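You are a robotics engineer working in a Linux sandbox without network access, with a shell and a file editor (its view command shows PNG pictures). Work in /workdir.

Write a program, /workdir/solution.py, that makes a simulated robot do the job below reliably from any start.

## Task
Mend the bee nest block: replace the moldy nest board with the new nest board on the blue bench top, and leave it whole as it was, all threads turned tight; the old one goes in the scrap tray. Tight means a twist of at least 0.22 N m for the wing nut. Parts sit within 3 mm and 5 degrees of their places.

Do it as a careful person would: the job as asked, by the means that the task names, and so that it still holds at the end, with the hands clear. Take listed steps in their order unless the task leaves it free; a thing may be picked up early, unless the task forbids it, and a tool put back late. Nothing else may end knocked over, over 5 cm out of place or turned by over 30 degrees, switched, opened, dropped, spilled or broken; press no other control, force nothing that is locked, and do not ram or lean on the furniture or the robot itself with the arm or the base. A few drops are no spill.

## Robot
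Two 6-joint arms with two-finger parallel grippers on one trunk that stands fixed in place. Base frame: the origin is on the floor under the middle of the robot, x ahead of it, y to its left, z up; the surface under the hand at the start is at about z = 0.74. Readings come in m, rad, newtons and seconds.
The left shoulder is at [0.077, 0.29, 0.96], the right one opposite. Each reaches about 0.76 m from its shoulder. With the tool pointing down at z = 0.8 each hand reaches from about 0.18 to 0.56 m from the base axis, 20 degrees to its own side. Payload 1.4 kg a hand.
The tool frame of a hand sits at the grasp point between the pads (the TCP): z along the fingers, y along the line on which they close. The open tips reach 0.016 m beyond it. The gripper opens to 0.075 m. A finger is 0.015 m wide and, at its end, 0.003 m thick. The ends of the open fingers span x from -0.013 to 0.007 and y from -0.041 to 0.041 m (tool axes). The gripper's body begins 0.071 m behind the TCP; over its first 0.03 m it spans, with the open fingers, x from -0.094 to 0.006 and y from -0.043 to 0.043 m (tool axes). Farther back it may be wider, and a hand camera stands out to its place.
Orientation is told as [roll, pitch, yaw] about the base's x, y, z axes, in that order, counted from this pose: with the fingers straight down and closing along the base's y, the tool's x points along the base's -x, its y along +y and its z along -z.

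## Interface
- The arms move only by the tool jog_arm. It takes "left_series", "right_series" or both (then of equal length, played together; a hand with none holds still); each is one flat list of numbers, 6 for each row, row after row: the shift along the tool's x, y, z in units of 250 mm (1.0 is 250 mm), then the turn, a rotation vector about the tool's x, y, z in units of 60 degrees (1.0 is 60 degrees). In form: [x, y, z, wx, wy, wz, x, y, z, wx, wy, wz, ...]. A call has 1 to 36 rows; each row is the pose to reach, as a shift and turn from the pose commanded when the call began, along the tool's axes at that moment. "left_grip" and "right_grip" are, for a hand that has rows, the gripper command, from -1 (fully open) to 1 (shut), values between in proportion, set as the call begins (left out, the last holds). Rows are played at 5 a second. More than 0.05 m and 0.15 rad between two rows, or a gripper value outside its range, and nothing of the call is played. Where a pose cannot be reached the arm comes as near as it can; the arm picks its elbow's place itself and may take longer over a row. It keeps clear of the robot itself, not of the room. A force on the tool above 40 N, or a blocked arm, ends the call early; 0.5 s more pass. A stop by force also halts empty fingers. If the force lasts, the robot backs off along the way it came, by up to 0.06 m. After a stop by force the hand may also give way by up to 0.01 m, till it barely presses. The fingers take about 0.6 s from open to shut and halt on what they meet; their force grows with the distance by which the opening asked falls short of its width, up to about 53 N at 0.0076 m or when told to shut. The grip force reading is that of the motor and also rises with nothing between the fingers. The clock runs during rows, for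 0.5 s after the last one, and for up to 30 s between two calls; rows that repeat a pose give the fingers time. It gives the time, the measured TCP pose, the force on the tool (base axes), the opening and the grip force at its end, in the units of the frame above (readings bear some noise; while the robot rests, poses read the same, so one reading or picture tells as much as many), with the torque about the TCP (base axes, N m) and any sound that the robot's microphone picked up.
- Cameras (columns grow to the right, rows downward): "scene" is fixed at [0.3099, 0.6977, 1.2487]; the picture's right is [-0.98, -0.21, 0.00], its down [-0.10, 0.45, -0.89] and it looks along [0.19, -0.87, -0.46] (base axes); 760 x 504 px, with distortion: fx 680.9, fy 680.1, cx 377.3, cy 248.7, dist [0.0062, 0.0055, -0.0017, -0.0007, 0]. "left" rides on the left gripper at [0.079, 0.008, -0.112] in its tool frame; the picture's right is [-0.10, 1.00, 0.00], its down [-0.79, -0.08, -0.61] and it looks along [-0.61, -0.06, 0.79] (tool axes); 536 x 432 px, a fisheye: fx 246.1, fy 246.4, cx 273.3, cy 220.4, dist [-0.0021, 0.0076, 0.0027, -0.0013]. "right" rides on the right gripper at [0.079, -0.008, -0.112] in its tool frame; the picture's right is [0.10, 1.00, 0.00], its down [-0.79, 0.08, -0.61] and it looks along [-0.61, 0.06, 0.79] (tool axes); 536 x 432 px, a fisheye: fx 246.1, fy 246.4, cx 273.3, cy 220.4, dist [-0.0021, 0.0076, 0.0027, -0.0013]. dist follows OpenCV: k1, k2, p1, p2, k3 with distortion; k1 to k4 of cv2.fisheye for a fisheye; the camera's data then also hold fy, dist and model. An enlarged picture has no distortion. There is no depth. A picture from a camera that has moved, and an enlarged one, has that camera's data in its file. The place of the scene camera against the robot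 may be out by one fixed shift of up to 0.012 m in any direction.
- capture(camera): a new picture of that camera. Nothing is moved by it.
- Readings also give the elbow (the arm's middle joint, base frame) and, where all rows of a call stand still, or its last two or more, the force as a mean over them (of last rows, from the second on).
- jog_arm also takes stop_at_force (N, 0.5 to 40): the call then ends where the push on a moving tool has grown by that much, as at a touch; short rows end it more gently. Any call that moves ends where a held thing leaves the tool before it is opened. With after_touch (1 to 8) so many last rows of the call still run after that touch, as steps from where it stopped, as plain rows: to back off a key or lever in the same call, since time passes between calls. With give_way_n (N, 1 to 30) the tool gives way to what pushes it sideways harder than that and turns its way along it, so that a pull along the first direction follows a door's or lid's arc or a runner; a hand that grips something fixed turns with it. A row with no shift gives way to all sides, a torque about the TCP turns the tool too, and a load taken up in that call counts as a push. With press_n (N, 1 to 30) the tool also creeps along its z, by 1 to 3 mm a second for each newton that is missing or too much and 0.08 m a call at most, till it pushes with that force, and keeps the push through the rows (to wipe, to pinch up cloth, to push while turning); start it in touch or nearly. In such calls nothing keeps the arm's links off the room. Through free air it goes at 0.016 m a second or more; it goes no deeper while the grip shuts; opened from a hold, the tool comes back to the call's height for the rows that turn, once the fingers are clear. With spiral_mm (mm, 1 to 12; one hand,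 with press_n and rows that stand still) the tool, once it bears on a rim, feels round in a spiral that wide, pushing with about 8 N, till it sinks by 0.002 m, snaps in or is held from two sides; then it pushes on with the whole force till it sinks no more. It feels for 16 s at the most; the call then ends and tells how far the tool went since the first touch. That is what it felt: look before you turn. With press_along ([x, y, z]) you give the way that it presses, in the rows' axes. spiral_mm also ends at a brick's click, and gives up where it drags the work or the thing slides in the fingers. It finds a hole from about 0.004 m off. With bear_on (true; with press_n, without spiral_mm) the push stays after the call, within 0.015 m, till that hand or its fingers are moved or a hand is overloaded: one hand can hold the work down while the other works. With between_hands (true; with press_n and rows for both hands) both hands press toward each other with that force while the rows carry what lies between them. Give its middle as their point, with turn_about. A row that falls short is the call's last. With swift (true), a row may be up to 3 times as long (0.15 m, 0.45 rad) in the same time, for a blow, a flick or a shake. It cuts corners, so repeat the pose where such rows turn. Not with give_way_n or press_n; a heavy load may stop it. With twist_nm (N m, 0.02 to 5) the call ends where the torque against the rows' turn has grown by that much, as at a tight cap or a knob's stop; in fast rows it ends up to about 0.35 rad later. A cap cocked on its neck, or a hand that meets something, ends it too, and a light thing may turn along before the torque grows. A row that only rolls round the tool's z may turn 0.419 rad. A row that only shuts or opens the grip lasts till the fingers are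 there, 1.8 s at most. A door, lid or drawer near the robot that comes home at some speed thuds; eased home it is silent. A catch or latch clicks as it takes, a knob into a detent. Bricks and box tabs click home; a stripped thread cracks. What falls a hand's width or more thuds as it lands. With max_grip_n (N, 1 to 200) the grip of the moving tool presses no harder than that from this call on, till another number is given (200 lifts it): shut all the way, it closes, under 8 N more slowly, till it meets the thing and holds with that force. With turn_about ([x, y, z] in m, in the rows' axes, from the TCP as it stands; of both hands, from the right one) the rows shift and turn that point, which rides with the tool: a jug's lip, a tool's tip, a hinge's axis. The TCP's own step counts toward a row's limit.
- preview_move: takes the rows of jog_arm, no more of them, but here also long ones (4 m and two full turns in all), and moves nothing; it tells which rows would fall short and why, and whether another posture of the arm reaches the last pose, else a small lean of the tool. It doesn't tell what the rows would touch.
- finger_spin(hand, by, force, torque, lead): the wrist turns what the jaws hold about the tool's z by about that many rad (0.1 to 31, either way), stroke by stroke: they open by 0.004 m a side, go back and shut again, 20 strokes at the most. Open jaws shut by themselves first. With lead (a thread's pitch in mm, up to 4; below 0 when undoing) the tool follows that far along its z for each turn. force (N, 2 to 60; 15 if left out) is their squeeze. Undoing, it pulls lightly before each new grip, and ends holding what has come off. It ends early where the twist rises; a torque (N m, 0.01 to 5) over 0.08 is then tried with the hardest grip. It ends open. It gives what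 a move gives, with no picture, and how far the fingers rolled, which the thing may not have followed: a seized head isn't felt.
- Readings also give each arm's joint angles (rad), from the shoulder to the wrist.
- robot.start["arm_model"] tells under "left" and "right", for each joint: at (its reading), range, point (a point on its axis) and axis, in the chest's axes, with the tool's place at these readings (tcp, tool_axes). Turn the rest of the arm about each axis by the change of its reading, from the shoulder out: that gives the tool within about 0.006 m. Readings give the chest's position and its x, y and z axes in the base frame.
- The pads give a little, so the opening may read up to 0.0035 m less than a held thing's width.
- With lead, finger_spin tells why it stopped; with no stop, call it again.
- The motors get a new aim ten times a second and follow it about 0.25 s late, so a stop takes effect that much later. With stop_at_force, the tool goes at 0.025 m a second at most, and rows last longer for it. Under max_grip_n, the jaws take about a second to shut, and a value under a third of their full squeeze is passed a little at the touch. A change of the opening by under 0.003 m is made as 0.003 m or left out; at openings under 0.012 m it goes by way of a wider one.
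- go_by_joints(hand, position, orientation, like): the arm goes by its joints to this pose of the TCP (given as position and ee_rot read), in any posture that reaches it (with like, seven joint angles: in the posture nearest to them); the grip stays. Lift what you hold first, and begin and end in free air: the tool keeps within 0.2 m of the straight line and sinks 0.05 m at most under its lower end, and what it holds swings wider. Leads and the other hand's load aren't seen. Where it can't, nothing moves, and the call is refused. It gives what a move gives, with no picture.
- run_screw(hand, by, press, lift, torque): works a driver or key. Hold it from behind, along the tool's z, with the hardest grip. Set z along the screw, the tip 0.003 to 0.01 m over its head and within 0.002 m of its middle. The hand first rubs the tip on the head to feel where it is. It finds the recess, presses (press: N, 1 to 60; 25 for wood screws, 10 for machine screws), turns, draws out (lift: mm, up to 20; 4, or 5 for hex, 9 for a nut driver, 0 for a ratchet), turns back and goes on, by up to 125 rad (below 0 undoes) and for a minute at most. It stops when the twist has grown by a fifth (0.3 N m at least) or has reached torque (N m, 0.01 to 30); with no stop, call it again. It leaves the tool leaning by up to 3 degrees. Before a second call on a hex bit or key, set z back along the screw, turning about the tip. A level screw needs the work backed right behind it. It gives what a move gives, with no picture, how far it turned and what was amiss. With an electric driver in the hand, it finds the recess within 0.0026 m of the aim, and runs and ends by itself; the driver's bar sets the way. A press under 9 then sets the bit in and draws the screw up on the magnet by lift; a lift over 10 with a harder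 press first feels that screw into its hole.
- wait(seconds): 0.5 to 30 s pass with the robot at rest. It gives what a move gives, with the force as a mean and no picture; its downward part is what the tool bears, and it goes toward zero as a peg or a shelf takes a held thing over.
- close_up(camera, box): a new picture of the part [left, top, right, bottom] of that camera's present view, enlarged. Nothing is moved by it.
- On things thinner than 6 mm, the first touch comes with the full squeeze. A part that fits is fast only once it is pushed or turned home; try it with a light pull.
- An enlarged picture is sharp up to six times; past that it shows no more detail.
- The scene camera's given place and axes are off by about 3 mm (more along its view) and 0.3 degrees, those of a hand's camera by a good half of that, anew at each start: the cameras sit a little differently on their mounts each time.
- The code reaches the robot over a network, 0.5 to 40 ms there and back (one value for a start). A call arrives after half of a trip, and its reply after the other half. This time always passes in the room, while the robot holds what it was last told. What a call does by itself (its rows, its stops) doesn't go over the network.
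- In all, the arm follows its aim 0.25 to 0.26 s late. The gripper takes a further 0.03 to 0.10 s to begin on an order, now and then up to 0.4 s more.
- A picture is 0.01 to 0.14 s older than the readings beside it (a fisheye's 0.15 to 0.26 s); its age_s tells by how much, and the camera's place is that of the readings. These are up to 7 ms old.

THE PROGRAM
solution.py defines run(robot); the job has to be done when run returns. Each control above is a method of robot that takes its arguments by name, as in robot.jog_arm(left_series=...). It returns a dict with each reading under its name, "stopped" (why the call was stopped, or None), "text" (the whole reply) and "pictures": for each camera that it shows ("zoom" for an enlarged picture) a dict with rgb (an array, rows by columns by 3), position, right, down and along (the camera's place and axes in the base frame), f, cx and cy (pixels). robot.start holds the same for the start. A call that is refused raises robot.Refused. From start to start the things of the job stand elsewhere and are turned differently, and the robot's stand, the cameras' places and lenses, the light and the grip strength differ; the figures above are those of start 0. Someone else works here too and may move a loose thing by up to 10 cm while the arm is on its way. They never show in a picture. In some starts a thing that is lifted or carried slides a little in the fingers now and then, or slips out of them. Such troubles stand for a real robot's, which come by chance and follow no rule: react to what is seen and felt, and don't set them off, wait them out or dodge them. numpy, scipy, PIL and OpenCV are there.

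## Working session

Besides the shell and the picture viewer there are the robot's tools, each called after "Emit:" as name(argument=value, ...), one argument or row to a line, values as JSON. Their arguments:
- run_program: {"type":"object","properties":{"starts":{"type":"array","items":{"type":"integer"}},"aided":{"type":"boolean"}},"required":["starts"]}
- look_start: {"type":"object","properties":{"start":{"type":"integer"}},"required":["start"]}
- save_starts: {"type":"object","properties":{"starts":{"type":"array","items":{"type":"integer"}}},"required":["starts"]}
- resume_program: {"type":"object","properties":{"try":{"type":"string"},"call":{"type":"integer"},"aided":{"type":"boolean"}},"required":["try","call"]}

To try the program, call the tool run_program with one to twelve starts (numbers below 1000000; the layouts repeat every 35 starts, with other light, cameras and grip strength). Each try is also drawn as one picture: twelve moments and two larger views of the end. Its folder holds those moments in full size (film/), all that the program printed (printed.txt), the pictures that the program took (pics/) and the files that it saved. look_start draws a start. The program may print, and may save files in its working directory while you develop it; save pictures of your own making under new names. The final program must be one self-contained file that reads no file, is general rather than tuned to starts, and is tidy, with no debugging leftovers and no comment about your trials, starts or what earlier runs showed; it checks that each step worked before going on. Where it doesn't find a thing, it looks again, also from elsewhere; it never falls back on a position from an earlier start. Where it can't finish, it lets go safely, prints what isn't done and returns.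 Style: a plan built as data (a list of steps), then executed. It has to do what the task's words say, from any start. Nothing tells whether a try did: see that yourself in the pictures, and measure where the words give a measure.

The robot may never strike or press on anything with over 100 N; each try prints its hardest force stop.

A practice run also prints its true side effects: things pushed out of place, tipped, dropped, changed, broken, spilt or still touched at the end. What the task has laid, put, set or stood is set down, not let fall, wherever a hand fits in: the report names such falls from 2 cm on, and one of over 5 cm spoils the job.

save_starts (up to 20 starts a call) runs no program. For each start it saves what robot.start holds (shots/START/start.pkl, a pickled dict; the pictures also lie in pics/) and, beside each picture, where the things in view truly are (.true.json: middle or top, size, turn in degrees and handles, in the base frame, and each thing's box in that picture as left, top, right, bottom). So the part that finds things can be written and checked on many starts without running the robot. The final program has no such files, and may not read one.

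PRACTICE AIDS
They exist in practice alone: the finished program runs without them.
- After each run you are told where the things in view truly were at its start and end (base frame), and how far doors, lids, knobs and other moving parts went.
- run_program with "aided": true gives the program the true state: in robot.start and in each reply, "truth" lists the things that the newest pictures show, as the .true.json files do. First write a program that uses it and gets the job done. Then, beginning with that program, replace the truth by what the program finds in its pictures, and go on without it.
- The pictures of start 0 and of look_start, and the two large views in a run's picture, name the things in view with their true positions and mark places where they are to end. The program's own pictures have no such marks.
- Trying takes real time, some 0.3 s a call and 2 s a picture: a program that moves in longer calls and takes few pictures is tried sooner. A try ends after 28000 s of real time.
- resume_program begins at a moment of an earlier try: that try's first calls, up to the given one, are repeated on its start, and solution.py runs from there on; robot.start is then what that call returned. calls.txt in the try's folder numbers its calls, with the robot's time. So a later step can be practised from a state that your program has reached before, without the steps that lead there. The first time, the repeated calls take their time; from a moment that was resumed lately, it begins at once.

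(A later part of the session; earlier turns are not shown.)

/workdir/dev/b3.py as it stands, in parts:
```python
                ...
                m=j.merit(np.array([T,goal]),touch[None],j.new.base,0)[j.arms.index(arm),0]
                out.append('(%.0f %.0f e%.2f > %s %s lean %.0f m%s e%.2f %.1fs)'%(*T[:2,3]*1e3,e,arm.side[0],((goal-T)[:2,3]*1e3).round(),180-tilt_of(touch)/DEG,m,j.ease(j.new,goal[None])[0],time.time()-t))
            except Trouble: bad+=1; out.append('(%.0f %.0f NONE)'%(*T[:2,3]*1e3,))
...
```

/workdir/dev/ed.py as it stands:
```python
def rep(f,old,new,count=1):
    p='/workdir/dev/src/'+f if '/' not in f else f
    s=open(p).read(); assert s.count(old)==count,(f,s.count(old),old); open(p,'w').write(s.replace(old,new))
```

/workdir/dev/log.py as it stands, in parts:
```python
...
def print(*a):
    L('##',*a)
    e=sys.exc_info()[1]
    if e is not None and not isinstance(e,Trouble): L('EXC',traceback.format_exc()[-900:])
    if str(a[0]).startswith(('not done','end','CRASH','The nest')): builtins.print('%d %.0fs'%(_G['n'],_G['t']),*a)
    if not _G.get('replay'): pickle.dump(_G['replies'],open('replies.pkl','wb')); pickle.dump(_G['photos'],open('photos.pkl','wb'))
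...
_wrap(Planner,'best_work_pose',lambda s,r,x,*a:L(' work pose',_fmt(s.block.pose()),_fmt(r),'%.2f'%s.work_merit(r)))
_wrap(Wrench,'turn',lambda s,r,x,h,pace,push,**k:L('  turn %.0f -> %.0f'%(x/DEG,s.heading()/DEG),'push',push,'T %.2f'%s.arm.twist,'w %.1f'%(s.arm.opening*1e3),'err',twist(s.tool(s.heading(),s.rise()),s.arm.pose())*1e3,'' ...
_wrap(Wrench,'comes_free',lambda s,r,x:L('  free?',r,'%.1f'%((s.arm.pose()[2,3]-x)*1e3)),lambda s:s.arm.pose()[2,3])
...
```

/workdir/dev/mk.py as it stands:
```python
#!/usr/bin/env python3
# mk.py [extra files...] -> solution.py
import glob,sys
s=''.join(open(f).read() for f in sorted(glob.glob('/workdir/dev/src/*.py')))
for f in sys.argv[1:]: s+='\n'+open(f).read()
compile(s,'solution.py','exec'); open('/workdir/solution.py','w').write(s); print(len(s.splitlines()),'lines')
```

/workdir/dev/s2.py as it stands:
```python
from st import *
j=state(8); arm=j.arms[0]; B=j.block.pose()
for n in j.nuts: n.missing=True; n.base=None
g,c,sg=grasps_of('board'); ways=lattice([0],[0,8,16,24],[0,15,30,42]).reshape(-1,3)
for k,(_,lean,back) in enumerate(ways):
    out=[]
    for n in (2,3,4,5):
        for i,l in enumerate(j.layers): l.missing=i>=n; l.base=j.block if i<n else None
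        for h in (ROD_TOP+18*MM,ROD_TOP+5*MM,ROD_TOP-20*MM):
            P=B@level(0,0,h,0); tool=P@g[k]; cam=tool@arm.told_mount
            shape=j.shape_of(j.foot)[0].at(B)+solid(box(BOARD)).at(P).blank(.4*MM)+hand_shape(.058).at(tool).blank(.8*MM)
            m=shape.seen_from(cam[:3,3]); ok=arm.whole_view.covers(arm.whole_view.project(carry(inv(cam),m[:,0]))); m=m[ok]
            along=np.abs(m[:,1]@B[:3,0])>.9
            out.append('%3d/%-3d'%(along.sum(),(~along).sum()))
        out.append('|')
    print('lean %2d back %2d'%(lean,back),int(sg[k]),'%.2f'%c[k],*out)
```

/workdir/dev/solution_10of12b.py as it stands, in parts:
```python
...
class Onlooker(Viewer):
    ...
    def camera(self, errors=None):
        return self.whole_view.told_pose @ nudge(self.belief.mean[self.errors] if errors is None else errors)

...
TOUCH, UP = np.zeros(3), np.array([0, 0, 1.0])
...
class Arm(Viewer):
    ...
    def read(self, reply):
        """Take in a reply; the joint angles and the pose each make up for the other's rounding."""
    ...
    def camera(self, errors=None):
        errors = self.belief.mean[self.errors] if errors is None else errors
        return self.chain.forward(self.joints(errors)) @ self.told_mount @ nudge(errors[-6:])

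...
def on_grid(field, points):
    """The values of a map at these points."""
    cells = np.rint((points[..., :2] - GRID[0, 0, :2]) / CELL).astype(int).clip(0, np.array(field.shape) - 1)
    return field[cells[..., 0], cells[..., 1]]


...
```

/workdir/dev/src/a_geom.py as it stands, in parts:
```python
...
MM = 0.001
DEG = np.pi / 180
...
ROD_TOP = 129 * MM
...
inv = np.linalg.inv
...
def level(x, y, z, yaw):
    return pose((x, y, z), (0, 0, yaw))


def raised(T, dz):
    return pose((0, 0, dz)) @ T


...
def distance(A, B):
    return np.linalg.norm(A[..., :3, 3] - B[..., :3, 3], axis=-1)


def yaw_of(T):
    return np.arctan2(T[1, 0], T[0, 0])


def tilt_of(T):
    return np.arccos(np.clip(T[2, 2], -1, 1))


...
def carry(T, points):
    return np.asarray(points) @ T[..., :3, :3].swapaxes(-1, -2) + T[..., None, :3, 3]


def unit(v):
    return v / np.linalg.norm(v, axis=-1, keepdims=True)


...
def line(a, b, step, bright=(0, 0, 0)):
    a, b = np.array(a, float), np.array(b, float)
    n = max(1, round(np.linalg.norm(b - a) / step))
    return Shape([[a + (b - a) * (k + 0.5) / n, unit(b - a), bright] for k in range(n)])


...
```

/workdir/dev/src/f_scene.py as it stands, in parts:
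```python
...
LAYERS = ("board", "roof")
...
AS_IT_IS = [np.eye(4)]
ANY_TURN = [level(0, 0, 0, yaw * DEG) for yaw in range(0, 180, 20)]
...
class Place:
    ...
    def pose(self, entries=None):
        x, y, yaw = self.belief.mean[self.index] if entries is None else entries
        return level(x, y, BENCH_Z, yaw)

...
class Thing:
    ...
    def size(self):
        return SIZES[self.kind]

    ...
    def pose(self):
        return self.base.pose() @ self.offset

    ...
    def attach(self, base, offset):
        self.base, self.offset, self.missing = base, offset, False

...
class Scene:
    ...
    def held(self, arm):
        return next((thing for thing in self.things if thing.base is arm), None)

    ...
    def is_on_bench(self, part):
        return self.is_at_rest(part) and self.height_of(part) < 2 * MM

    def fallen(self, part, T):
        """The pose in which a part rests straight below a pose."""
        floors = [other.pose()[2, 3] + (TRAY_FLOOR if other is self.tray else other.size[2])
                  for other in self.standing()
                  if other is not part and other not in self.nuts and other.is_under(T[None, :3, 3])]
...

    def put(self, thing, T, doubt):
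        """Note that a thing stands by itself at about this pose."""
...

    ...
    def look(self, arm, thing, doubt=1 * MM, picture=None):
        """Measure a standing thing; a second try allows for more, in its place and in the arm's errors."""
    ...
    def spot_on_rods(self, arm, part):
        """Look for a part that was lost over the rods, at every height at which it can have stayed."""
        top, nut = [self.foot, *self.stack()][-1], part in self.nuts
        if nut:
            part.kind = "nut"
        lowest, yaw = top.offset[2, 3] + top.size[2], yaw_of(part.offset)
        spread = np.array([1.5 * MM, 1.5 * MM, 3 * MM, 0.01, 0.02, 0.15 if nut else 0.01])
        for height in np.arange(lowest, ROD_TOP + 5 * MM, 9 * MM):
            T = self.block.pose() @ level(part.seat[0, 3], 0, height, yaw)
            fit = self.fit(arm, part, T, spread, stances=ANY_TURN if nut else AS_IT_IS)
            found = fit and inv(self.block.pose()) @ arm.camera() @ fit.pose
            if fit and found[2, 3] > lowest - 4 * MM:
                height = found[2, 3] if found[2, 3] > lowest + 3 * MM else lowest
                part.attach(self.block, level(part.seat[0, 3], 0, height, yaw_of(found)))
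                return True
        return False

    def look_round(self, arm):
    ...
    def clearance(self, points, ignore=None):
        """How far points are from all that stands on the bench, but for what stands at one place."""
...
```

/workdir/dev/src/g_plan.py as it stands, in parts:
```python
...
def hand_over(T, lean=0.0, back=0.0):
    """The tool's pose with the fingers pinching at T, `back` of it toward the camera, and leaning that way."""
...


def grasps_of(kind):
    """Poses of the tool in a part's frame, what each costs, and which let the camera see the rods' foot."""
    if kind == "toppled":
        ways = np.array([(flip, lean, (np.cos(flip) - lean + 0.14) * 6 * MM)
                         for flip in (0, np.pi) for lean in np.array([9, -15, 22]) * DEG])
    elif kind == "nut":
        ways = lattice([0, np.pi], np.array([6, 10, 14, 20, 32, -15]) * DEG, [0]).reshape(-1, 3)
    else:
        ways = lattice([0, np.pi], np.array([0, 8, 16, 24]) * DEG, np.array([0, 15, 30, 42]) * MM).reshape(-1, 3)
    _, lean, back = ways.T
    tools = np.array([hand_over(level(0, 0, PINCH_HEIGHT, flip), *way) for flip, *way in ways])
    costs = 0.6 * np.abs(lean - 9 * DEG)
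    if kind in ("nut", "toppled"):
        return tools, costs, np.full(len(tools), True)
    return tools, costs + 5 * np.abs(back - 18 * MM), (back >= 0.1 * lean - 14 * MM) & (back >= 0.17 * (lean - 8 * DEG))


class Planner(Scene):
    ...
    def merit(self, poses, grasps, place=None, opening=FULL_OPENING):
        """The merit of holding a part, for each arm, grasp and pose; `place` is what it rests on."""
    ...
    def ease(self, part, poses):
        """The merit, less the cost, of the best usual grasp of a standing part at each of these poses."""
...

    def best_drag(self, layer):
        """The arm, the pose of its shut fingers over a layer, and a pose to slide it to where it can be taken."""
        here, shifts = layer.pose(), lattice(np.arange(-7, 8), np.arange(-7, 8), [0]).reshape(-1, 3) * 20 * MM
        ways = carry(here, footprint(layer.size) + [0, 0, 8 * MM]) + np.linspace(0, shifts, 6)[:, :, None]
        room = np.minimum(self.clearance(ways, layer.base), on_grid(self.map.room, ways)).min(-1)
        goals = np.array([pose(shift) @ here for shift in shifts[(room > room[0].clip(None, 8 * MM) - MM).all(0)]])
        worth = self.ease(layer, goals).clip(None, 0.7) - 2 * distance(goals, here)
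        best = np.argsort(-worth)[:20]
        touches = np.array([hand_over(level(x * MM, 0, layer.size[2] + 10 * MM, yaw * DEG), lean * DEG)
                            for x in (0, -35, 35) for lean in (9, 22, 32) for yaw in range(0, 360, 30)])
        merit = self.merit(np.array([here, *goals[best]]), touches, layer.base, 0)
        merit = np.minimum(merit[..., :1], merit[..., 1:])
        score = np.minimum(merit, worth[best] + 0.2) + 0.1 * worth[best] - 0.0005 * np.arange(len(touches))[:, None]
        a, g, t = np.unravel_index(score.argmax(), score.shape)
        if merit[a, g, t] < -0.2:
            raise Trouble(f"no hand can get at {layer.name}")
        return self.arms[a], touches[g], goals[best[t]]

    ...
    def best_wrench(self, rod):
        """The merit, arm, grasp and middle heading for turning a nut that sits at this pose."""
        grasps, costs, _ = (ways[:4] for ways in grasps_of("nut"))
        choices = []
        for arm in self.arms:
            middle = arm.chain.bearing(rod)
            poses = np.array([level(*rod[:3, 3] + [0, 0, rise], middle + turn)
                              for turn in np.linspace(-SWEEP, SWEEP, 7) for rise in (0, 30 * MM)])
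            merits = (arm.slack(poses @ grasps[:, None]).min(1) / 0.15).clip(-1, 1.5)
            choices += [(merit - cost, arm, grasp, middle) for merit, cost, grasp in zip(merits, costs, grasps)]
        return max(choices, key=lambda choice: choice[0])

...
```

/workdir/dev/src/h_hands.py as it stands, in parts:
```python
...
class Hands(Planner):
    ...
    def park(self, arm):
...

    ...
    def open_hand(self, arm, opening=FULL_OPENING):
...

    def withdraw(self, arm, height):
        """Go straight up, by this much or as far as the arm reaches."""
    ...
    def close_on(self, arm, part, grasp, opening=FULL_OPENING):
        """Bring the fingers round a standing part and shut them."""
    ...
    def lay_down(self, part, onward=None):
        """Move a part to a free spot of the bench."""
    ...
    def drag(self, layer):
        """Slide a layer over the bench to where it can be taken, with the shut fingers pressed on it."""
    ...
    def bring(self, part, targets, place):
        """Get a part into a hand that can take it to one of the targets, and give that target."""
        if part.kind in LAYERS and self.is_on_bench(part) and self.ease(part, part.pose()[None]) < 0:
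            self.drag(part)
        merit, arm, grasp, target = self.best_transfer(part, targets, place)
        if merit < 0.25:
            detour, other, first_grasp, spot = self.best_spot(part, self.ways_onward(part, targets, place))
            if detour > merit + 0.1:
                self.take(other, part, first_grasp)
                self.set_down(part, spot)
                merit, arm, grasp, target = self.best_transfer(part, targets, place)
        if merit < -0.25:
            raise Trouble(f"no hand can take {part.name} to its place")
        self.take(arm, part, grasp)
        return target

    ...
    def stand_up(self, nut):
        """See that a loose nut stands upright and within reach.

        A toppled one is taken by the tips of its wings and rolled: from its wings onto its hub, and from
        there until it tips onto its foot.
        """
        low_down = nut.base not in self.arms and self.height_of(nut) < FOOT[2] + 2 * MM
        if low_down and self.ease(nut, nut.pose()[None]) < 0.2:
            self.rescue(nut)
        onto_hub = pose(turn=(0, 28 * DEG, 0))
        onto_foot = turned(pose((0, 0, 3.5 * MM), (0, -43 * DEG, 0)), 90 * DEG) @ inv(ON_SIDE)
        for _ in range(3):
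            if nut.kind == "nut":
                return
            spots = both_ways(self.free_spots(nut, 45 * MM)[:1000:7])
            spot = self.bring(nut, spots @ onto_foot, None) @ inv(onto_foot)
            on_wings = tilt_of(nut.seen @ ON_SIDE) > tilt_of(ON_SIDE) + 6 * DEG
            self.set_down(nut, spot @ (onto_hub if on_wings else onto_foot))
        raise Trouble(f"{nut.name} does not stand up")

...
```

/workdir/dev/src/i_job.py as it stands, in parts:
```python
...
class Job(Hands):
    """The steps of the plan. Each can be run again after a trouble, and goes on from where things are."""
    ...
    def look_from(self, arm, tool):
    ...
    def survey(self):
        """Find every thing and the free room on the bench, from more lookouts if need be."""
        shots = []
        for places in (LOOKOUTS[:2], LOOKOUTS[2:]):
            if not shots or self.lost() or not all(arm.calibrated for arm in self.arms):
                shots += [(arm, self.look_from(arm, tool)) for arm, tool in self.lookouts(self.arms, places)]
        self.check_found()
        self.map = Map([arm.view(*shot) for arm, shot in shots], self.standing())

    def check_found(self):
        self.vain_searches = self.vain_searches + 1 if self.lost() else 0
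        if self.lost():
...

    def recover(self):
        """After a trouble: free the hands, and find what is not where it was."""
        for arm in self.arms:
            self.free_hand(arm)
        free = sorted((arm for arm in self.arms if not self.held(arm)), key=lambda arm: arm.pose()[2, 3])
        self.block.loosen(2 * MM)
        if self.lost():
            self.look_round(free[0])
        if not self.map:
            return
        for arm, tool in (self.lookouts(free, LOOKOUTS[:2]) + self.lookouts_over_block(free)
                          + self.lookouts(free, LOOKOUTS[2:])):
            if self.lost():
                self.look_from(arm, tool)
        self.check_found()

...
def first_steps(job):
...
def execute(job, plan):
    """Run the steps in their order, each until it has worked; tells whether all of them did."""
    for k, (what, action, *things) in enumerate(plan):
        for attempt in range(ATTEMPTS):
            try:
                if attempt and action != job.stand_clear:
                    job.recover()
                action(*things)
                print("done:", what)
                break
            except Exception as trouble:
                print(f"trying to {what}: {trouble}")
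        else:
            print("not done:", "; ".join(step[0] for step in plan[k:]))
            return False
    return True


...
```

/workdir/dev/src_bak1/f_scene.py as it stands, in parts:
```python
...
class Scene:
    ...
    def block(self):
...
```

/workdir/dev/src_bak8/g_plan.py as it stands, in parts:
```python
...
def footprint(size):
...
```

```bash
cd /workdir/dev && cp -r src src_bak9 && cat > e38.py <<'EOF'
from ed import rep
rep('f_scene.py','''        spread = np.array([1.5 * MM, 1.5 * MM, 3 * MM, 0.01, 0.02, 0.15 if nut else 0.01])
        for height in np.arange(lowest, ROD_TOP + 5 * MM, 9 * MM):
            T = self.block.pose() @ level(part.seat[0, 3], 0, height, yaw)
            fit = self.fit(arm, part, T, spread, stances=ANY_TURN if nut else AS_IT_IS)
            found = fit and inv(self.block.pose()) @ arm.camera() @ fit.pose
            if fit and found[2, 3] > lowest - 4 * MM:
                height = found[2, 3] if found[2, 3] > lowest + 3 * MM else lowest
                part.attach(self.block, level(part.seat[0, 3], 0, height, yaw_of(found)))
                return True
        return False
''','''        spread = np.array([1.5, 1.5, 3, 10, 20, 150] if nut else [1.5, 1.5, 3, 15, 60, 10]) * MM
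        fits = [self.fit(arm, part, self.block.pose() @ level(part.seat[0, 3], 0, height, yaw), spread,
                         stances=ANY_TURN if nut else AS_IT_IS)
                for height in np.arange(lowest, ROD_TOP + 5 * MM, 9 * MM)]
        for fit in sorted(filter(None, fits), key=lambda fit: -fit.quality):
            found = inv(self.block.pose()) @ arm.camera() @ fit.pose
            if found[2, 3] > lowest - 4 * MM:
                stuck = found[2, 3] > lowest + 3 * MM
                upright = level(part.seat[0, 3], 0, found[2, 3] if stuck else lowest, yaw_of(found))
                part.attach(self.block, found if stuck and not nut else upright)
                return True
        return False
''')
rep('f_scene.py','''at every height at which it can have stayed."""''','''at every height at which it can have stayed or jammed."""''')
rep('g_plan.py','''    return tools, costs + 5 * np.abs(back - 18 * MM), (back >= 0.1 * lean - 14 * MM) & (back >= 0.17 * (lean - 8 * DEG))
''','''    sighted = (back > 0.17 * (lean - 9 * DEG)) & (back > 0.1 * (4 * DEG - lean))
    return tools, costs + 5 * np.abs(back - 18 * MM), sighted
''')
rep('g_plan.py','''        """The arm, the pose of its shut fingers over a layer, and a pose to slide it to where it can be taken."""
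''','''        """The arm, the pose of its shut fingers over a layer, and a pose to slide it toward.

        The layer may trail the fingers, so it has to be easy to take a little short of that pose too.
        """
''')
rep('g_plan.py','''        goals = np.array([pose(shift) @ here for shift in shifts[(room > room[0].clip(None, 8 * MM) - MM).all(0)]])
        worth = self.ease(layer, goals).clip(None, 0.7) - 2 * distance(goals, here)
''','''        shifts = shifts[(room > room[0].clip(None, 8 * MM) - MM).all(0)]
        trailing = shifts * np.maximum(1 - 25 * MM / (np.linalg.norm(shifts, axis=1, keepdims=True) + 1e-9), 0)
        goals, short = (np.array([pose(shift) @ here for shift in some]) for some in (shifts, trailing))
        worth = np.minimum(self.ease(layer, goals), self.ease(layer, short)).clip(None, 0.7) - 2 * distance(goals, here)
''')
rep('i_job.py','''    def recover(self):
        """After a trouble: free the hands, and find what is not where it was."""
''','''    def empty_hands(self):
        for arm in self.arms:
            if self.held(arm):
                self.lay_down(self.held(arm))

    def recover(self, afresh):
        """After a trouble: free the hands and find what is not where it was; to begin afresh, lay down what is held."""
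''')
rep('i_job.py','''                self.look_from(arm, tool)
        self.check_found()

    def stand_clear(self):''','''                self.look_from(arm, tool)
        self.check_found()
        if afresh:
            self.empty_hands()

    def stand_clear(self):''')
rep('i_job.py','''        for arm in self.arms:
            if self.held(arm):
                self.lay_down(self.held(arm))
            self.park(arm)
''','''        self.empty_hands()
        for arm in self.arms:
            self.park(arm)
''')
rep('i_job.py','job.recover()','job.recover(afresh=attempt % 4 == 0)')
EOF
python3 e38.py && python3 mk.py && awk 'length>120' src/*.py; python3 s2.py | cut -c1-24
cat > x11.py <<'EOF'
# ---- practice only: how far a dragged layer follows, for several pressures
def _run(robot):
    job=Job(robot)
    if not execute(job,first_steps(job)[:1]): return
    layer=job.new; rng=np.random.default_rng(1)
    def one(press,depth):
        here=layer.pose(); shifts=np.array([(np.cos(a),np.sin(a),0) for a in rng.uniform(0,6.3,40)])*50*MM
        ways=carry(here,footprint(layer.size)+[0,0,8*MM])+np.linspace(0,shifts,6)[:,:,None]
        room=np.minimum(job.clearance(ways,layer.base),on_grid(job.map.room,ways)).min(-1)
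        goals=np.array([pose(sh)@here for sh in shifts[(room>4*MM).all(0)]])
        touches=np.array([hand_over(level(0,0,layer.size[2]+10*MM,yaw*DEG),lean*DEG) for lean in (9,22) for yaw in range(0,360,30)])
        m=job.merit(np.array([here,*goals]),touches,layer.base,0); m=np.minimum(m[...,:1],m[...,1:]).clip(None,.5)+rng.normal(0,.02,m[...,1:].shape)
        a,g,t=np.unravel_index(m.argmax(),m.shape); arm,touch,goal=job.arms[a],touches[g],goals[t]
        job.close_on(arm,layer,touch,0); here=layer.pose(); job.failed_grasps.clear()
        zs=[]
        for T in (here,goal):
            arm.line(raised(T@touch,-depth*MM),push=-press*UP); zs.append((arm.pose()[2,3]-(T@touch)[2,3])*1e3)
        tip=arm.pose()@inv(touch)
        job.put(layer,job.fallen(layer,tip),5*MM); job.withdraw(arm,45*MM); job.open_hand(arm)
        try: job.look(arm,layer,5*MM)
        except Trouble: job.recover(False)
        u=unit(goal[:2,3]-here[:2,3])
        builtins.print('press',press,'depth',depth,'lean %.0f'%(180-tilt_of(touch)/DEG),'tip %.0f part %.0f of %.0f'%((tip-here)[:2,3]@u*1e3,(layer.pose()-here)[:2,3]@u*1e3,distance(goal,here)*1e3),'z',np.array(zs),'turn %.0f'%((yaw_of(layer.pose())-yaw_of(here))/DEG))
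    for p,d in [(4,9),(8,9),(12,9),(4,9),(8,9),(12,9)]:
        try: one(p,d)
        except Trouble as e: builtins.print('trouble',e); job.recover(False)
EOF
python3 mk.py log.py x11.py
```

```text
2179 lines
lean  0 back  0 0 0.18  
lean  0 back 15 1 0.11  
lean  0 back 30 1 0.15  
lean  0 back 42 1 0.21  
lean  8 back  0 1 0.10  
lean  8 back 15 1 0.03  
lean  8 back 30 1 0.07  
lean  8 back 42 1 0.13 1
lean 16 back  0 0 0.16  
lean 16 back 15 0 0.09 1
lean 16 back 30 1 0.13 1
lean 16 back 42 1 0.19 1
lean 24 back  0 0 0.25 1
lean 24 back 15 0 0.17 1
lean 24 back 30 0 0.22 1
lean 24 back 42 0 0.28 2
2294 lines
```

Emit:
run_program(
  starts=[8,22,15],
  aided=true,
)

```text
start 8: the program ran to its end; ended at 134 s after 101 calls; force stops 0; side effects: none; picture: runs/038_start8/film.png
truly, at the start (base frame, m): nest board middle [0.405, 0.035, 0.769], turned -30.0 degrees; nest board middle [0.405, 0.035, 0.784], turned -30.0 degrees; nest board middle [0.349, 0.294, 0.747], turned 95.0 degrees; nest board middle [0.405, 0.035, 0.814], turned -30.0 degrees; nest board middle [0.405, 0.035, 0.829], turned -30.0 degrees; roof board middle [0.405, 0.035, 0.845], turned -30.0 degrees; wing nut middle [0.376, -0.015, 0.862], turned -30.0 degrees; wing nut middle [0.434, 0.085, 0.862], turned -30.0 degrees; moldy nest board middle [0.405, 0.035, 0.799], turned -30.0 degrees; scrap tray top [0.439, -0.235, 0.744], turned -97.0 degrees; nest block foot middle [0.405, 0.035, 0.804], turned -30.0 degrees; scrap tray middle [0.439, -0.235, 0.751], turned -97.0 degrees; escape cone middle [0.27, -0.4, 0.766], turned -90.0 degrees; short batten middle [0.457, -0.427, 0.749], turned 0.0 degrees; escape cone middle [0.27, -0.47, 0.766], turned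 -90.0 degrees; short batten middle [0.457, -0.48, 0.749], turned 0.0 degrees
truly, at the end (base frame, m): nest board middle [0.405, 0.035, 0.769], turned -30.0 degrees; nest board middle [0.405, 0.035, 0.784], turned -30.0 degrees; nest board middle [0.346, 0.27, 0.747], turned 91.0 degrees; nest board middle [0.405, 0.035, 0.814], turned -30.0 degrees; nest board middle [0.405, 0.035, 0.829], turned -30.0 degrees; roof board middle [0.405, 0.035, 0.845], turned -30.0 degrees; wing nut middle [0.376, -0.015, 0.862], turned -30.0 degrees; wing nut middle [0.434, 0.085, 0.862], turned -30.0 degrees; moldy nest board middle [0.405, 0.035, 0.799], turned -30.0 degrees; scrap tray top [0.439, -0.235, 0.744], turned -97.0 degrees; nest block foot middle [0.405, 0.035, 0.804], turned -30.0 degrees; escape cone middle [0.27, -0.4, 0.766], turned -90.0 degrees; escape cone middle [0.27, -0.47, 0.766], turned -90.0 degrees; frame feeder middle [0.5, 0.532, 0.795], turned -90.0 degrees; short batten middle [0.457, -0.427, 0.749], turned 0.0 degrees; short batten middle [0.457, -0.48, 0.749], turned 0.0 degrees
press 4 depth 9 lean 9 tip 33 part 8 of 51 z [-6.3 -6.7] turn 0
press 8 depth 9 lean 9 tip 15 part 4 of 50 z [-6.4 -7.5] turn 0
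press 12 depth 9 lean 9 tip 11 part 7 of 50 z [-6.4 -8.4] turn -1
press 4 depth 9 lean 9 tip 40 part 23 of 52 z [-6. -7.] turn -2
press 8 depth 9 lean 22 tip 25 part 24 of 49 z [-5.9 -6.1] turn -1
press 12 depth 9 lean 22 tip 26 part 17 of 49 z [-5.4 -8.7] turn -1
101 134s end real 106 s

start 22: the program ran to its end; ended at 133 s after 100 calls; force stops 0; side effects: none; picture: runs/038_start22/film.png
truly, at the start (base frame, m): nest board middle [0.455, -0.065, 0.769], turned -30.0 degrees; nest board middle [0.455, -0.065, 0.784], turned -30.0 degrees; nest board middle [0.525, 0.107, 0.747], turned 106.0 degrees; nest board middle [0.455, -0.065, 0.814], turned -30.0 degrees; nest board middle [0.455, -0.065, 0.829], turned -30.0 degrees; roof board middle [0.455, -0.065, 0.845], turned -30.0 degrees; wing nut middle [0.426, -0.115, 0.862], turned -30.0 degrees; wing nut middle [0.484, -0.015, 0.862], turned -30.0 degrees; moldy nest board middle [0.455, -0.065, 0.799], turned -30.0 degrees; scrap tray top [0.419, -0.304, 0.744], turned -110.0 degrees; scrap tray middle [0.419, -0.304, 0.751], turned -110.0 degrees; nest block foot middle [0.455, -0.065, 0.804], turned -30.0 degrees; escape cone middle [0.32, -0.5, 0.766], turned -90.0 degrees
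truly, at the end (base frame, m): nest board middle [0.455, -0.065, 0.769], turned -30.0 degrees; nest board middle [0.455, -0.065, 0.784], turned -30.0 degrees; nest board middle [0.515, 0.18, 0.747], turned 101.0 degrees; nest board middle [0.455, -0.065, 0.814], turned -30.0 degrees; nest board middle [0.455, -0.065, 0.829], turned -30.0 degrees; roof board middle [0.455, -0.065, 0.845], turned -30.0 degrees; wing nut middle [0.426, -0.115, 0.862], turned -30.0 degrees; wing nut middle [0.484, -0.015, 0.862], turned -30.0 degrees; moldy nest board middle [0.455, -0.065, 0.799], turned -30.0 degrees; scrap tray top [0.419, -0.304, 0.744], turned -110.0 degrees; frame feeder middle [0.55, 0.432, 0.795], turned -90.0 degrees; nest block foot middle [0.455, -0.065, 0.804], turned -30.0 degrees; escape cone middle [0.32, -0.5, 0.766], turned -90.0 degrees; mini frame middle [0.55, 0.477, 0.795], turned -90.0 degrees; escape cone middle [0.32, -0.57, 0.766], turned -90.0 degrees; mini frame middle [0.55, 0.522, 0.795], turned -90.0 degrees
press 4 depth 9 lean 22 tip 40 part 32 of 51 z [-5.9 -8.8] turn -4
press 8 depth 9 lean 9 tip 27 part 18 of 50 z [-7.3 -9. ] turn -1
press 12 depth 9 lean 22 tip 6 part 2 of 49 z [-6.7 -8.1] turn -0
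press 4 depth 9 lean 22 tip 35 part 28 of 49 z [-5.5 -8.9] turn -0
press 8 depth 9 lean 22 tip 19 part 8 of 50 z [ -5.9 -10.4] turn -0
press 12 depth 9 lean 9 tip 22 part 5 of 51 z [-7.7 -8.1] turn 0
100 133s end real 105 s

start 15: the program ran to its end; ended at 160 s after 118 calls; force stops 0; side effects: none; picture: runs/038_start15/film.png
truly, at the start (base frame, m): nest board middle [0.455, -0.015, 0.769], turned -30.0 degrees; nest board middle [0.455, -0.015, 0.784], turned -30.0 degrees; nest board middle [0.548, 0.159, 0.747], turned -108.0 degrees; nest board middle [0.455, -0.015, 0.814], turned -30.0 degrees; nest board middle [0.455, -0.015, 0.829], turned -30.0 degrees; roof board middle [0.455, -0.015, 0.845], turned -30.0 degrees; wing nut middle [0.426, -0.065, 0.862], turned -30.0 degrees; wing nut middle [0.484, 0.035, 0.862], turned -30.0 degrees; moldy nest board middle [0.455, -0.015, 0.799], turned -30.0 degrees; scrap tray top [0.427, -0.261, 0.744], turned -95.0 degrees; nest block foot middle [0.455, -0.015, 0.804], turned -30.0 degrees; scrap tray middle [0.427, -0.261, 0.751], turned -95.0 degrees; escape cone middle [0.32, -0.45, 0.766], turned -90.0 degrees
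truly, at the end (base frame, m): nest board middle [0.455, -0.015, 0.769], turned -30.0 degrees; nest board middle [0.455, -0.015, 0.784], turned -30.0 degrees; nest board middle [0.516, 0.21, 0.747], turned -111.0 degrees; nest board middle [0.455, -0.015, 0.814], turned -30.0 degrees; nest board middle [0.455, -0.015, 0.829], turned -30.0 degrees; roof board middle [0.455, -0.015, 0.845], turned -30.0 degrees; wing nut middle [0.426, -0.065, 0.862], turned -30.0 degrees; wing nut middle [0.484, 0.035, 0.862], turned -30.0 degrees; moldy nest board middle [0.455, -0.015, 0.799], turned -30.0 degrees; scrap tray top [0.427, -0.261, 0.744], turned -95.0 degrees; nest block foot middle [0.455, -0.015, 0.804], turned -30.0 degrees; frame feeder middle [0.55, 0.482, 0.795], turned -90.0 degrees; escape cone middle [0.32, -0.45, 0.766], turned -90.0 degrees; escape cone middle [0.32, -0.52, 0.766], turned -90.0 degrees; mini frame middle [0.55, 0.527, 0.795], turned -90.0 degrees; mini frame middle [0.55, 0.572, 0.795], turned -90.0 degrees
press 4 depth 9 lean 9 tip 40 part 22 of 49 z [ -7.2 -14.7] turn 3
press 8 depth 9 lean 22 tip 33 part 15 of 51 z [-6.9 -9.6] turn 0
press 12 depth 9 lean 9 tip 22 part 8 of 49 z [-8.7 -8.3] turn 0
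press 4 depth 9 lean 9 tip 41 part 27 of 52 z [-7.2 -9. ] turn -4
press 8 depth 9 lean 9 tip 36 part 27 of 51 z [-7.5 -9.2] turn -0
press 12 depth 9 lean 22 tip -5 part 1 of 49 z [-7.6 -8.5] turn -0
118 160s end real 121 s
```

```bash
cd /workdir/dev && python3 - <<'EOF'
s=open('x11.py').read()
s=s.replace("def one(press,depth):","def one(press,lat,depth=9):")
s=s.replace("push=-press*UP);","push=-press*UP+lat*unit((T-here)[:3,3]+1e-12)*(T is goal));")
s=s.replace("'depth',depth,","'lat',lat,")
s=s.replace("[(4,9),(8,9),(12,9),(4,9),(8,9),(12,9)]","[(4,4),(2,2),(3,5),(4,4),(2,2),(3,5)]")
open('x11.py','w').write(s)
EOF
python3 mk.py log.py x11.py
```

```text
2294 lines
```

Emit:
run_program(
  starts=[8,22,15],
  aided=true,
)

```text
start 8: the program ran to its end; ended at 170 s after 134 calls; force stops 0; side effects: none; picture: runs/039_start8/film.png
truly, at the start (base frame, m): nest board middle [0.405, 0.035, 0.769], turned -30.0 degrees; nest board middle [0.405, 0.035, 0.784], turned -30.0 degrees; nest board middle [0.349, 0.294, 0.747], turned 95.0 degrees; nest board middle [0.405, 0.035, 0.814], turned -30.0 degrees; nest board middle [0.405, 0.035, 0.829], turned -30.0 degrees; roof board middle [0.405, 0.035, 0.845], turned -30.0 degrees; wing nut middle [0.376, -0.015, 0.862], turned -30.0 degrees; wing nut middle [0.434, 0.085, 0.862], turned -30.0 degrees; moldy nest board middle [0.405, 0.035, 0.799], turned -30.0 degrees; scrap tray top [0.439, -0.235, 0.744], turned -97.0 degrees; nest block foot middle [0.405, 0.035, 0.804], turned -30.0 degrees; scrap tray middle [0.439, -0.235, 0.751], turned -97.0 degrees; escape cone middle [0.27, -0.4, 0.766], turned -90.0 degrees; short batten middle [0.457, -0.427, 0.749], turned 0.0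 degrees; escape cone middle [0.27, -0.47, 0.766], turned -90.0 degrees; short batten middle [0.457, -0.48, 0.749], turned 0.0 degrees
truly, at the end (base frame, m): nest board middle [0.405, 0.035, 0.769], turned -30.0 degrees; nest board middle [0.405, 0.035, 0.784], turned -30.0 degrees; nest board middle [0.391, 0.255, 0.747], turned 96.0 degrees; nest board middle [0.405, 0.035, 0.814], turned -30.0 degrees; nest board middle [0.405, 0.035, 0.829], turned -30.0 degrees; roof board middle [0.405, 0.035, 0.845], turned -30.0 degrees; wing nut middle [0.376, -0.015, 0.862], turned -30.0 degrees; wing nut middle [0.434, 0.085, 0.862], turned -30.0 degrees; moldy nest board middle [0.405, 0.035, 0.799], turned -30.0 degrees; scrap tray top [0.439, -0.235, 0.744], turned -97.0 degrees; nest block foot middle [0.405, 0.035, 0.804], turned -30.0 degrees; escape cone middle [0.27, -0.4, 0.766], turned -90.0 degrees; escape cone middle [0.27, -0.47, 0.766], turned -90.0 degrees; frame feeder middle [0.5, 0.532, 0.795], turned -90.0 degrees; short batten middle [0.457, -0.427, 0.749], turned 0.0 degrees; short batten middle [0.457, -0.48, 0.749], turned 0.0 degrees
press 4 lat 4 lean 9 tip 80 part 1 of 49 z [-6.3 -5.7] turn -0
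press 2 lat 2 lean 22 tip 57 part 19 of 50 z [-5.2 -6. ] turn 0
press 3 lat 5 lean 9 tip 87 part 0 of 49 z [-6.  -5.7] turn -0
press 4 lat 4 lean 22 tip 76 part 22 of 49 z [-5.4 -4.2] turn 0
press 2 lat 2 lean 9 tip 57 part 28 of 53 z [-5.9 -7.6] turn -0
press 3 lat 5 lean 9 tip 73 part 47 of 51 z [-5.8 -6. ] turn -0
134 170s end real 147 s

start 22: the program ran to its end; ended at 165 s after 129 calls; force stops 0; side effects: none; picture: runs/039_start22/film.png
truly, at the start (base frame, m): nest board middle [0.455, -0.065, 0.769], turned -30.0 degrees; nest board middle [0.455, -0.065, 0.784], turned -30.0 degrees; nest board middle [0.525, 0.107, 0.747], turned 106.0 degrees; nest board middle [0.455, -0.065, 0.814], turned -30.0 degrees; nest board middle [0.455, -0.065, 0.829], turned -30.0 degrees; roof board middle [0.455, -0.065, 0.845], turned -30.0 degrees; wing nut middle [0.426, -0.115, 0.862], turned -30.0 degrees; wing nut middle [0.484, -0.015, 0.862], turned -30.0 degrees; moldy nest board middle [0.455, -0.065, 0.799], turned -30.0 degrees; scrap tray top [0.419, -0.304, 0.744], turned -110.0 degrees; scrap tray middle [0.419, -0.304, 0.751], turned -110.0 degrees; nest block foot middle [0.455, -0.065, 0.804], turned -30.0 degrees; escape cone middle [0.32, -0.5, 0.766], turned -90.0 degrees
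truly, at the end (base frame, m): nest board middle [0.455, -0.065, 0.769], turned -30.0 degrees; nest board middle [0.455, -0.065, 0.784], turned -30.0 degrees; nest board middle [0.473, 0.186, 0.747], turned 101.0 degrees; nest board middle [0.455, -0.065, 0.814], turned -30.0 degrees; nest board middle [0.455, -0.065, 0.829], turned -30.0 degrees; roof board middle [0.455, -0.065, 0.845], turned -30.0 degrees; wing nut middle [0.426, -0.115, 0.862], turned -30.0 degrees; wing nut middle [0.484, -0.015, 0.862], turned -30.0 degrees; moldy nest board middle [0.455, -0.065, 0.799], turned -30.0 degrees; scrap tray top [0.419, -0.304, 0.744], turned -110.0 degrees; escape cone middle [0.32, -0.5, 0.766], turned -90.0 degrees; nest block foot middle [0.455, -0.065, 0.804], turned -30.0 degrees; frame feeder middle [0.55, 0.432, 0.795], turned -90.0 degrees; escape cone middle [0.32, -0.57, 0.766], turned -90.0 degrees; leaflet middle [0.766, -0.044, 0.873], turned -76.0 degrees; mini frame middle [0.55, 0.477, 0.795], turned -90.0 degrees
press 4 lat 4 lean 22 tip 59 part 50 of 51 z [-5.6 -9.1] turn -3
press 2 lat 2 lean 9 tip 53 part 37 of 49 z [-6.6 -6.5] turn -0
press 3 lat 5 lean 9 tip 75 part 56 of 51 z [-6.3 -8. ] turn 2
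press 4 lat 4 lean 22 tip 68 part 43 of 50 z [-5.1 -7.9] turn 1
press 2 lat 2 lean 9 tip 51 part 10 of 50 z [-6.5 -6.2] turn 0
press 3 lat 5 lean 9 tip 86 part 15 of 49 z [-6.8 -7.5] turn -5
129 162s end real 138 s

start 15: the program ran to its end; ended at 155 s after 116 calls; force stops 0; side effects: none; picture: runs/039_start15/film.png
truly, at the start (base frame, m): nest board middle [0.455, -0.015, 0.769], turned -30.0 degrees; nest board middle [0.455, -0.015, 0.784], turned -30.0 degrees; nest board middle [0.548, 0.159, 0.747], turned -108.0 degrees; nest board middle [0.455, -0.015, 0.814], turned -30.0 degrees; nest board middle [0.455, -0.015, 0.829], turned -30.0 degrees; roof board middle [0.455, -0.015, 0.845], turned -30.0 degrees; wing nut middle [0.426, -0.065, 0.862], turned -30.0 degrees; wing nut middle [0.484, 0.035, 0.862], turned -30.0 degrees; moldy nest board middle [0.455, -0.015, 0.799], turned -30.0 degrees; scrap tray top [0.427, -0.261, 0.744], turned -95.0 degrees; nest block foot middle [0.455, -0.015, 0.804], turned -30.0 degrees; scrap tray middle [0.427, -0.261, 0.751], turned -95.0 degrees; escape cone middle [0.32, -0.45, 0.766], turned -90.0 degrees
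truly, at the end (base frame, m): nest board middle [0.454, -0.019, 0.769], turned -30.0 degrees; nest board middle [0.454, -0.019, 0.784], turned -30.0 degrees; nest board middle [0.443, 0.191, 0.747], turned -108.0 degrees; nest board middle [0.454, -0.019, 0.814], turned -30.0 degrees; nest board middle [0.454, -0.019, 0.829], turned -30.0 degrees; roof board middle [0.454, -0.019, 0.845], turned -30.0 degrees; wing nut middle [0.425, -0.069, 0.862], turned -30.0 degrees; wing nut middle [0.483, 0.031, 0.862], turned -30.0 degrees; moldy nest board middle [0.454, -0.019, 0.799], turned -30.0 degrees; scrap tray top [0.427, -0.261, 0.744], turned -95.0 degrees; nest block foot middle [0.454, -0.019, 0.804], turned -30.0 degrees; escape cone middle [0.32, -0.45, 0.766], turned -90.0 degrees; escape cone middle [0.32, -0.52, 0.766], turned -90.0 degrees; frame feeder middle [0.55, 0.482, 0.795], turned -90.0 degrees; mini frame middle [0.55, 0.527, 0.795], turned -90.0 degrees; mini frame middle [0.55, 0.572, 0.795], turned -90.0 degrees
press 4 lat 4 lean 9 tip 65 part 45 of 49 z [ -7.8 -14.6] turn 1
press 2 lat 2 lean 9 tip 57 part 46 of 49 z [ -6.4 -12.7] turn -2
press 3 lat 5 lean 9 tip 76 part 65 of 49 z [ -6.8 -12.6] turn 1
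press 4 lat 4 lean 22 tip 63 part 47 of 49 z [-5.4 -8.6] turn -0
press 2 lat 2 lean 22 tip 54 part 11 of 51 z [-5.8 -8.1] turn 0
press 3 lat 5 lean 9 tip 73 part 44 of 50 z [-6.4 -8. ] turn 0
116 155s end real 122 s
```

```bash
cd /workdir/dev && cat > e39.py <<'EOF'
from ed import rep
rep('h_hands.py','''        if part.kind in LAYERS and self.is_on_bench(part) and self.ease(part, part.pose()[None]) < 0:
            self.drag(part)
''','''        for _ in range(3):
            if part.kind in LAYERS and self.is_on_bench(part) and self.ease(part, part.pose()[None]) < 0:
                self.drag(part)
''')
EOF
python3 e39.py && python3 mk.py log.py x10.py
```

```text
2316 lines
```

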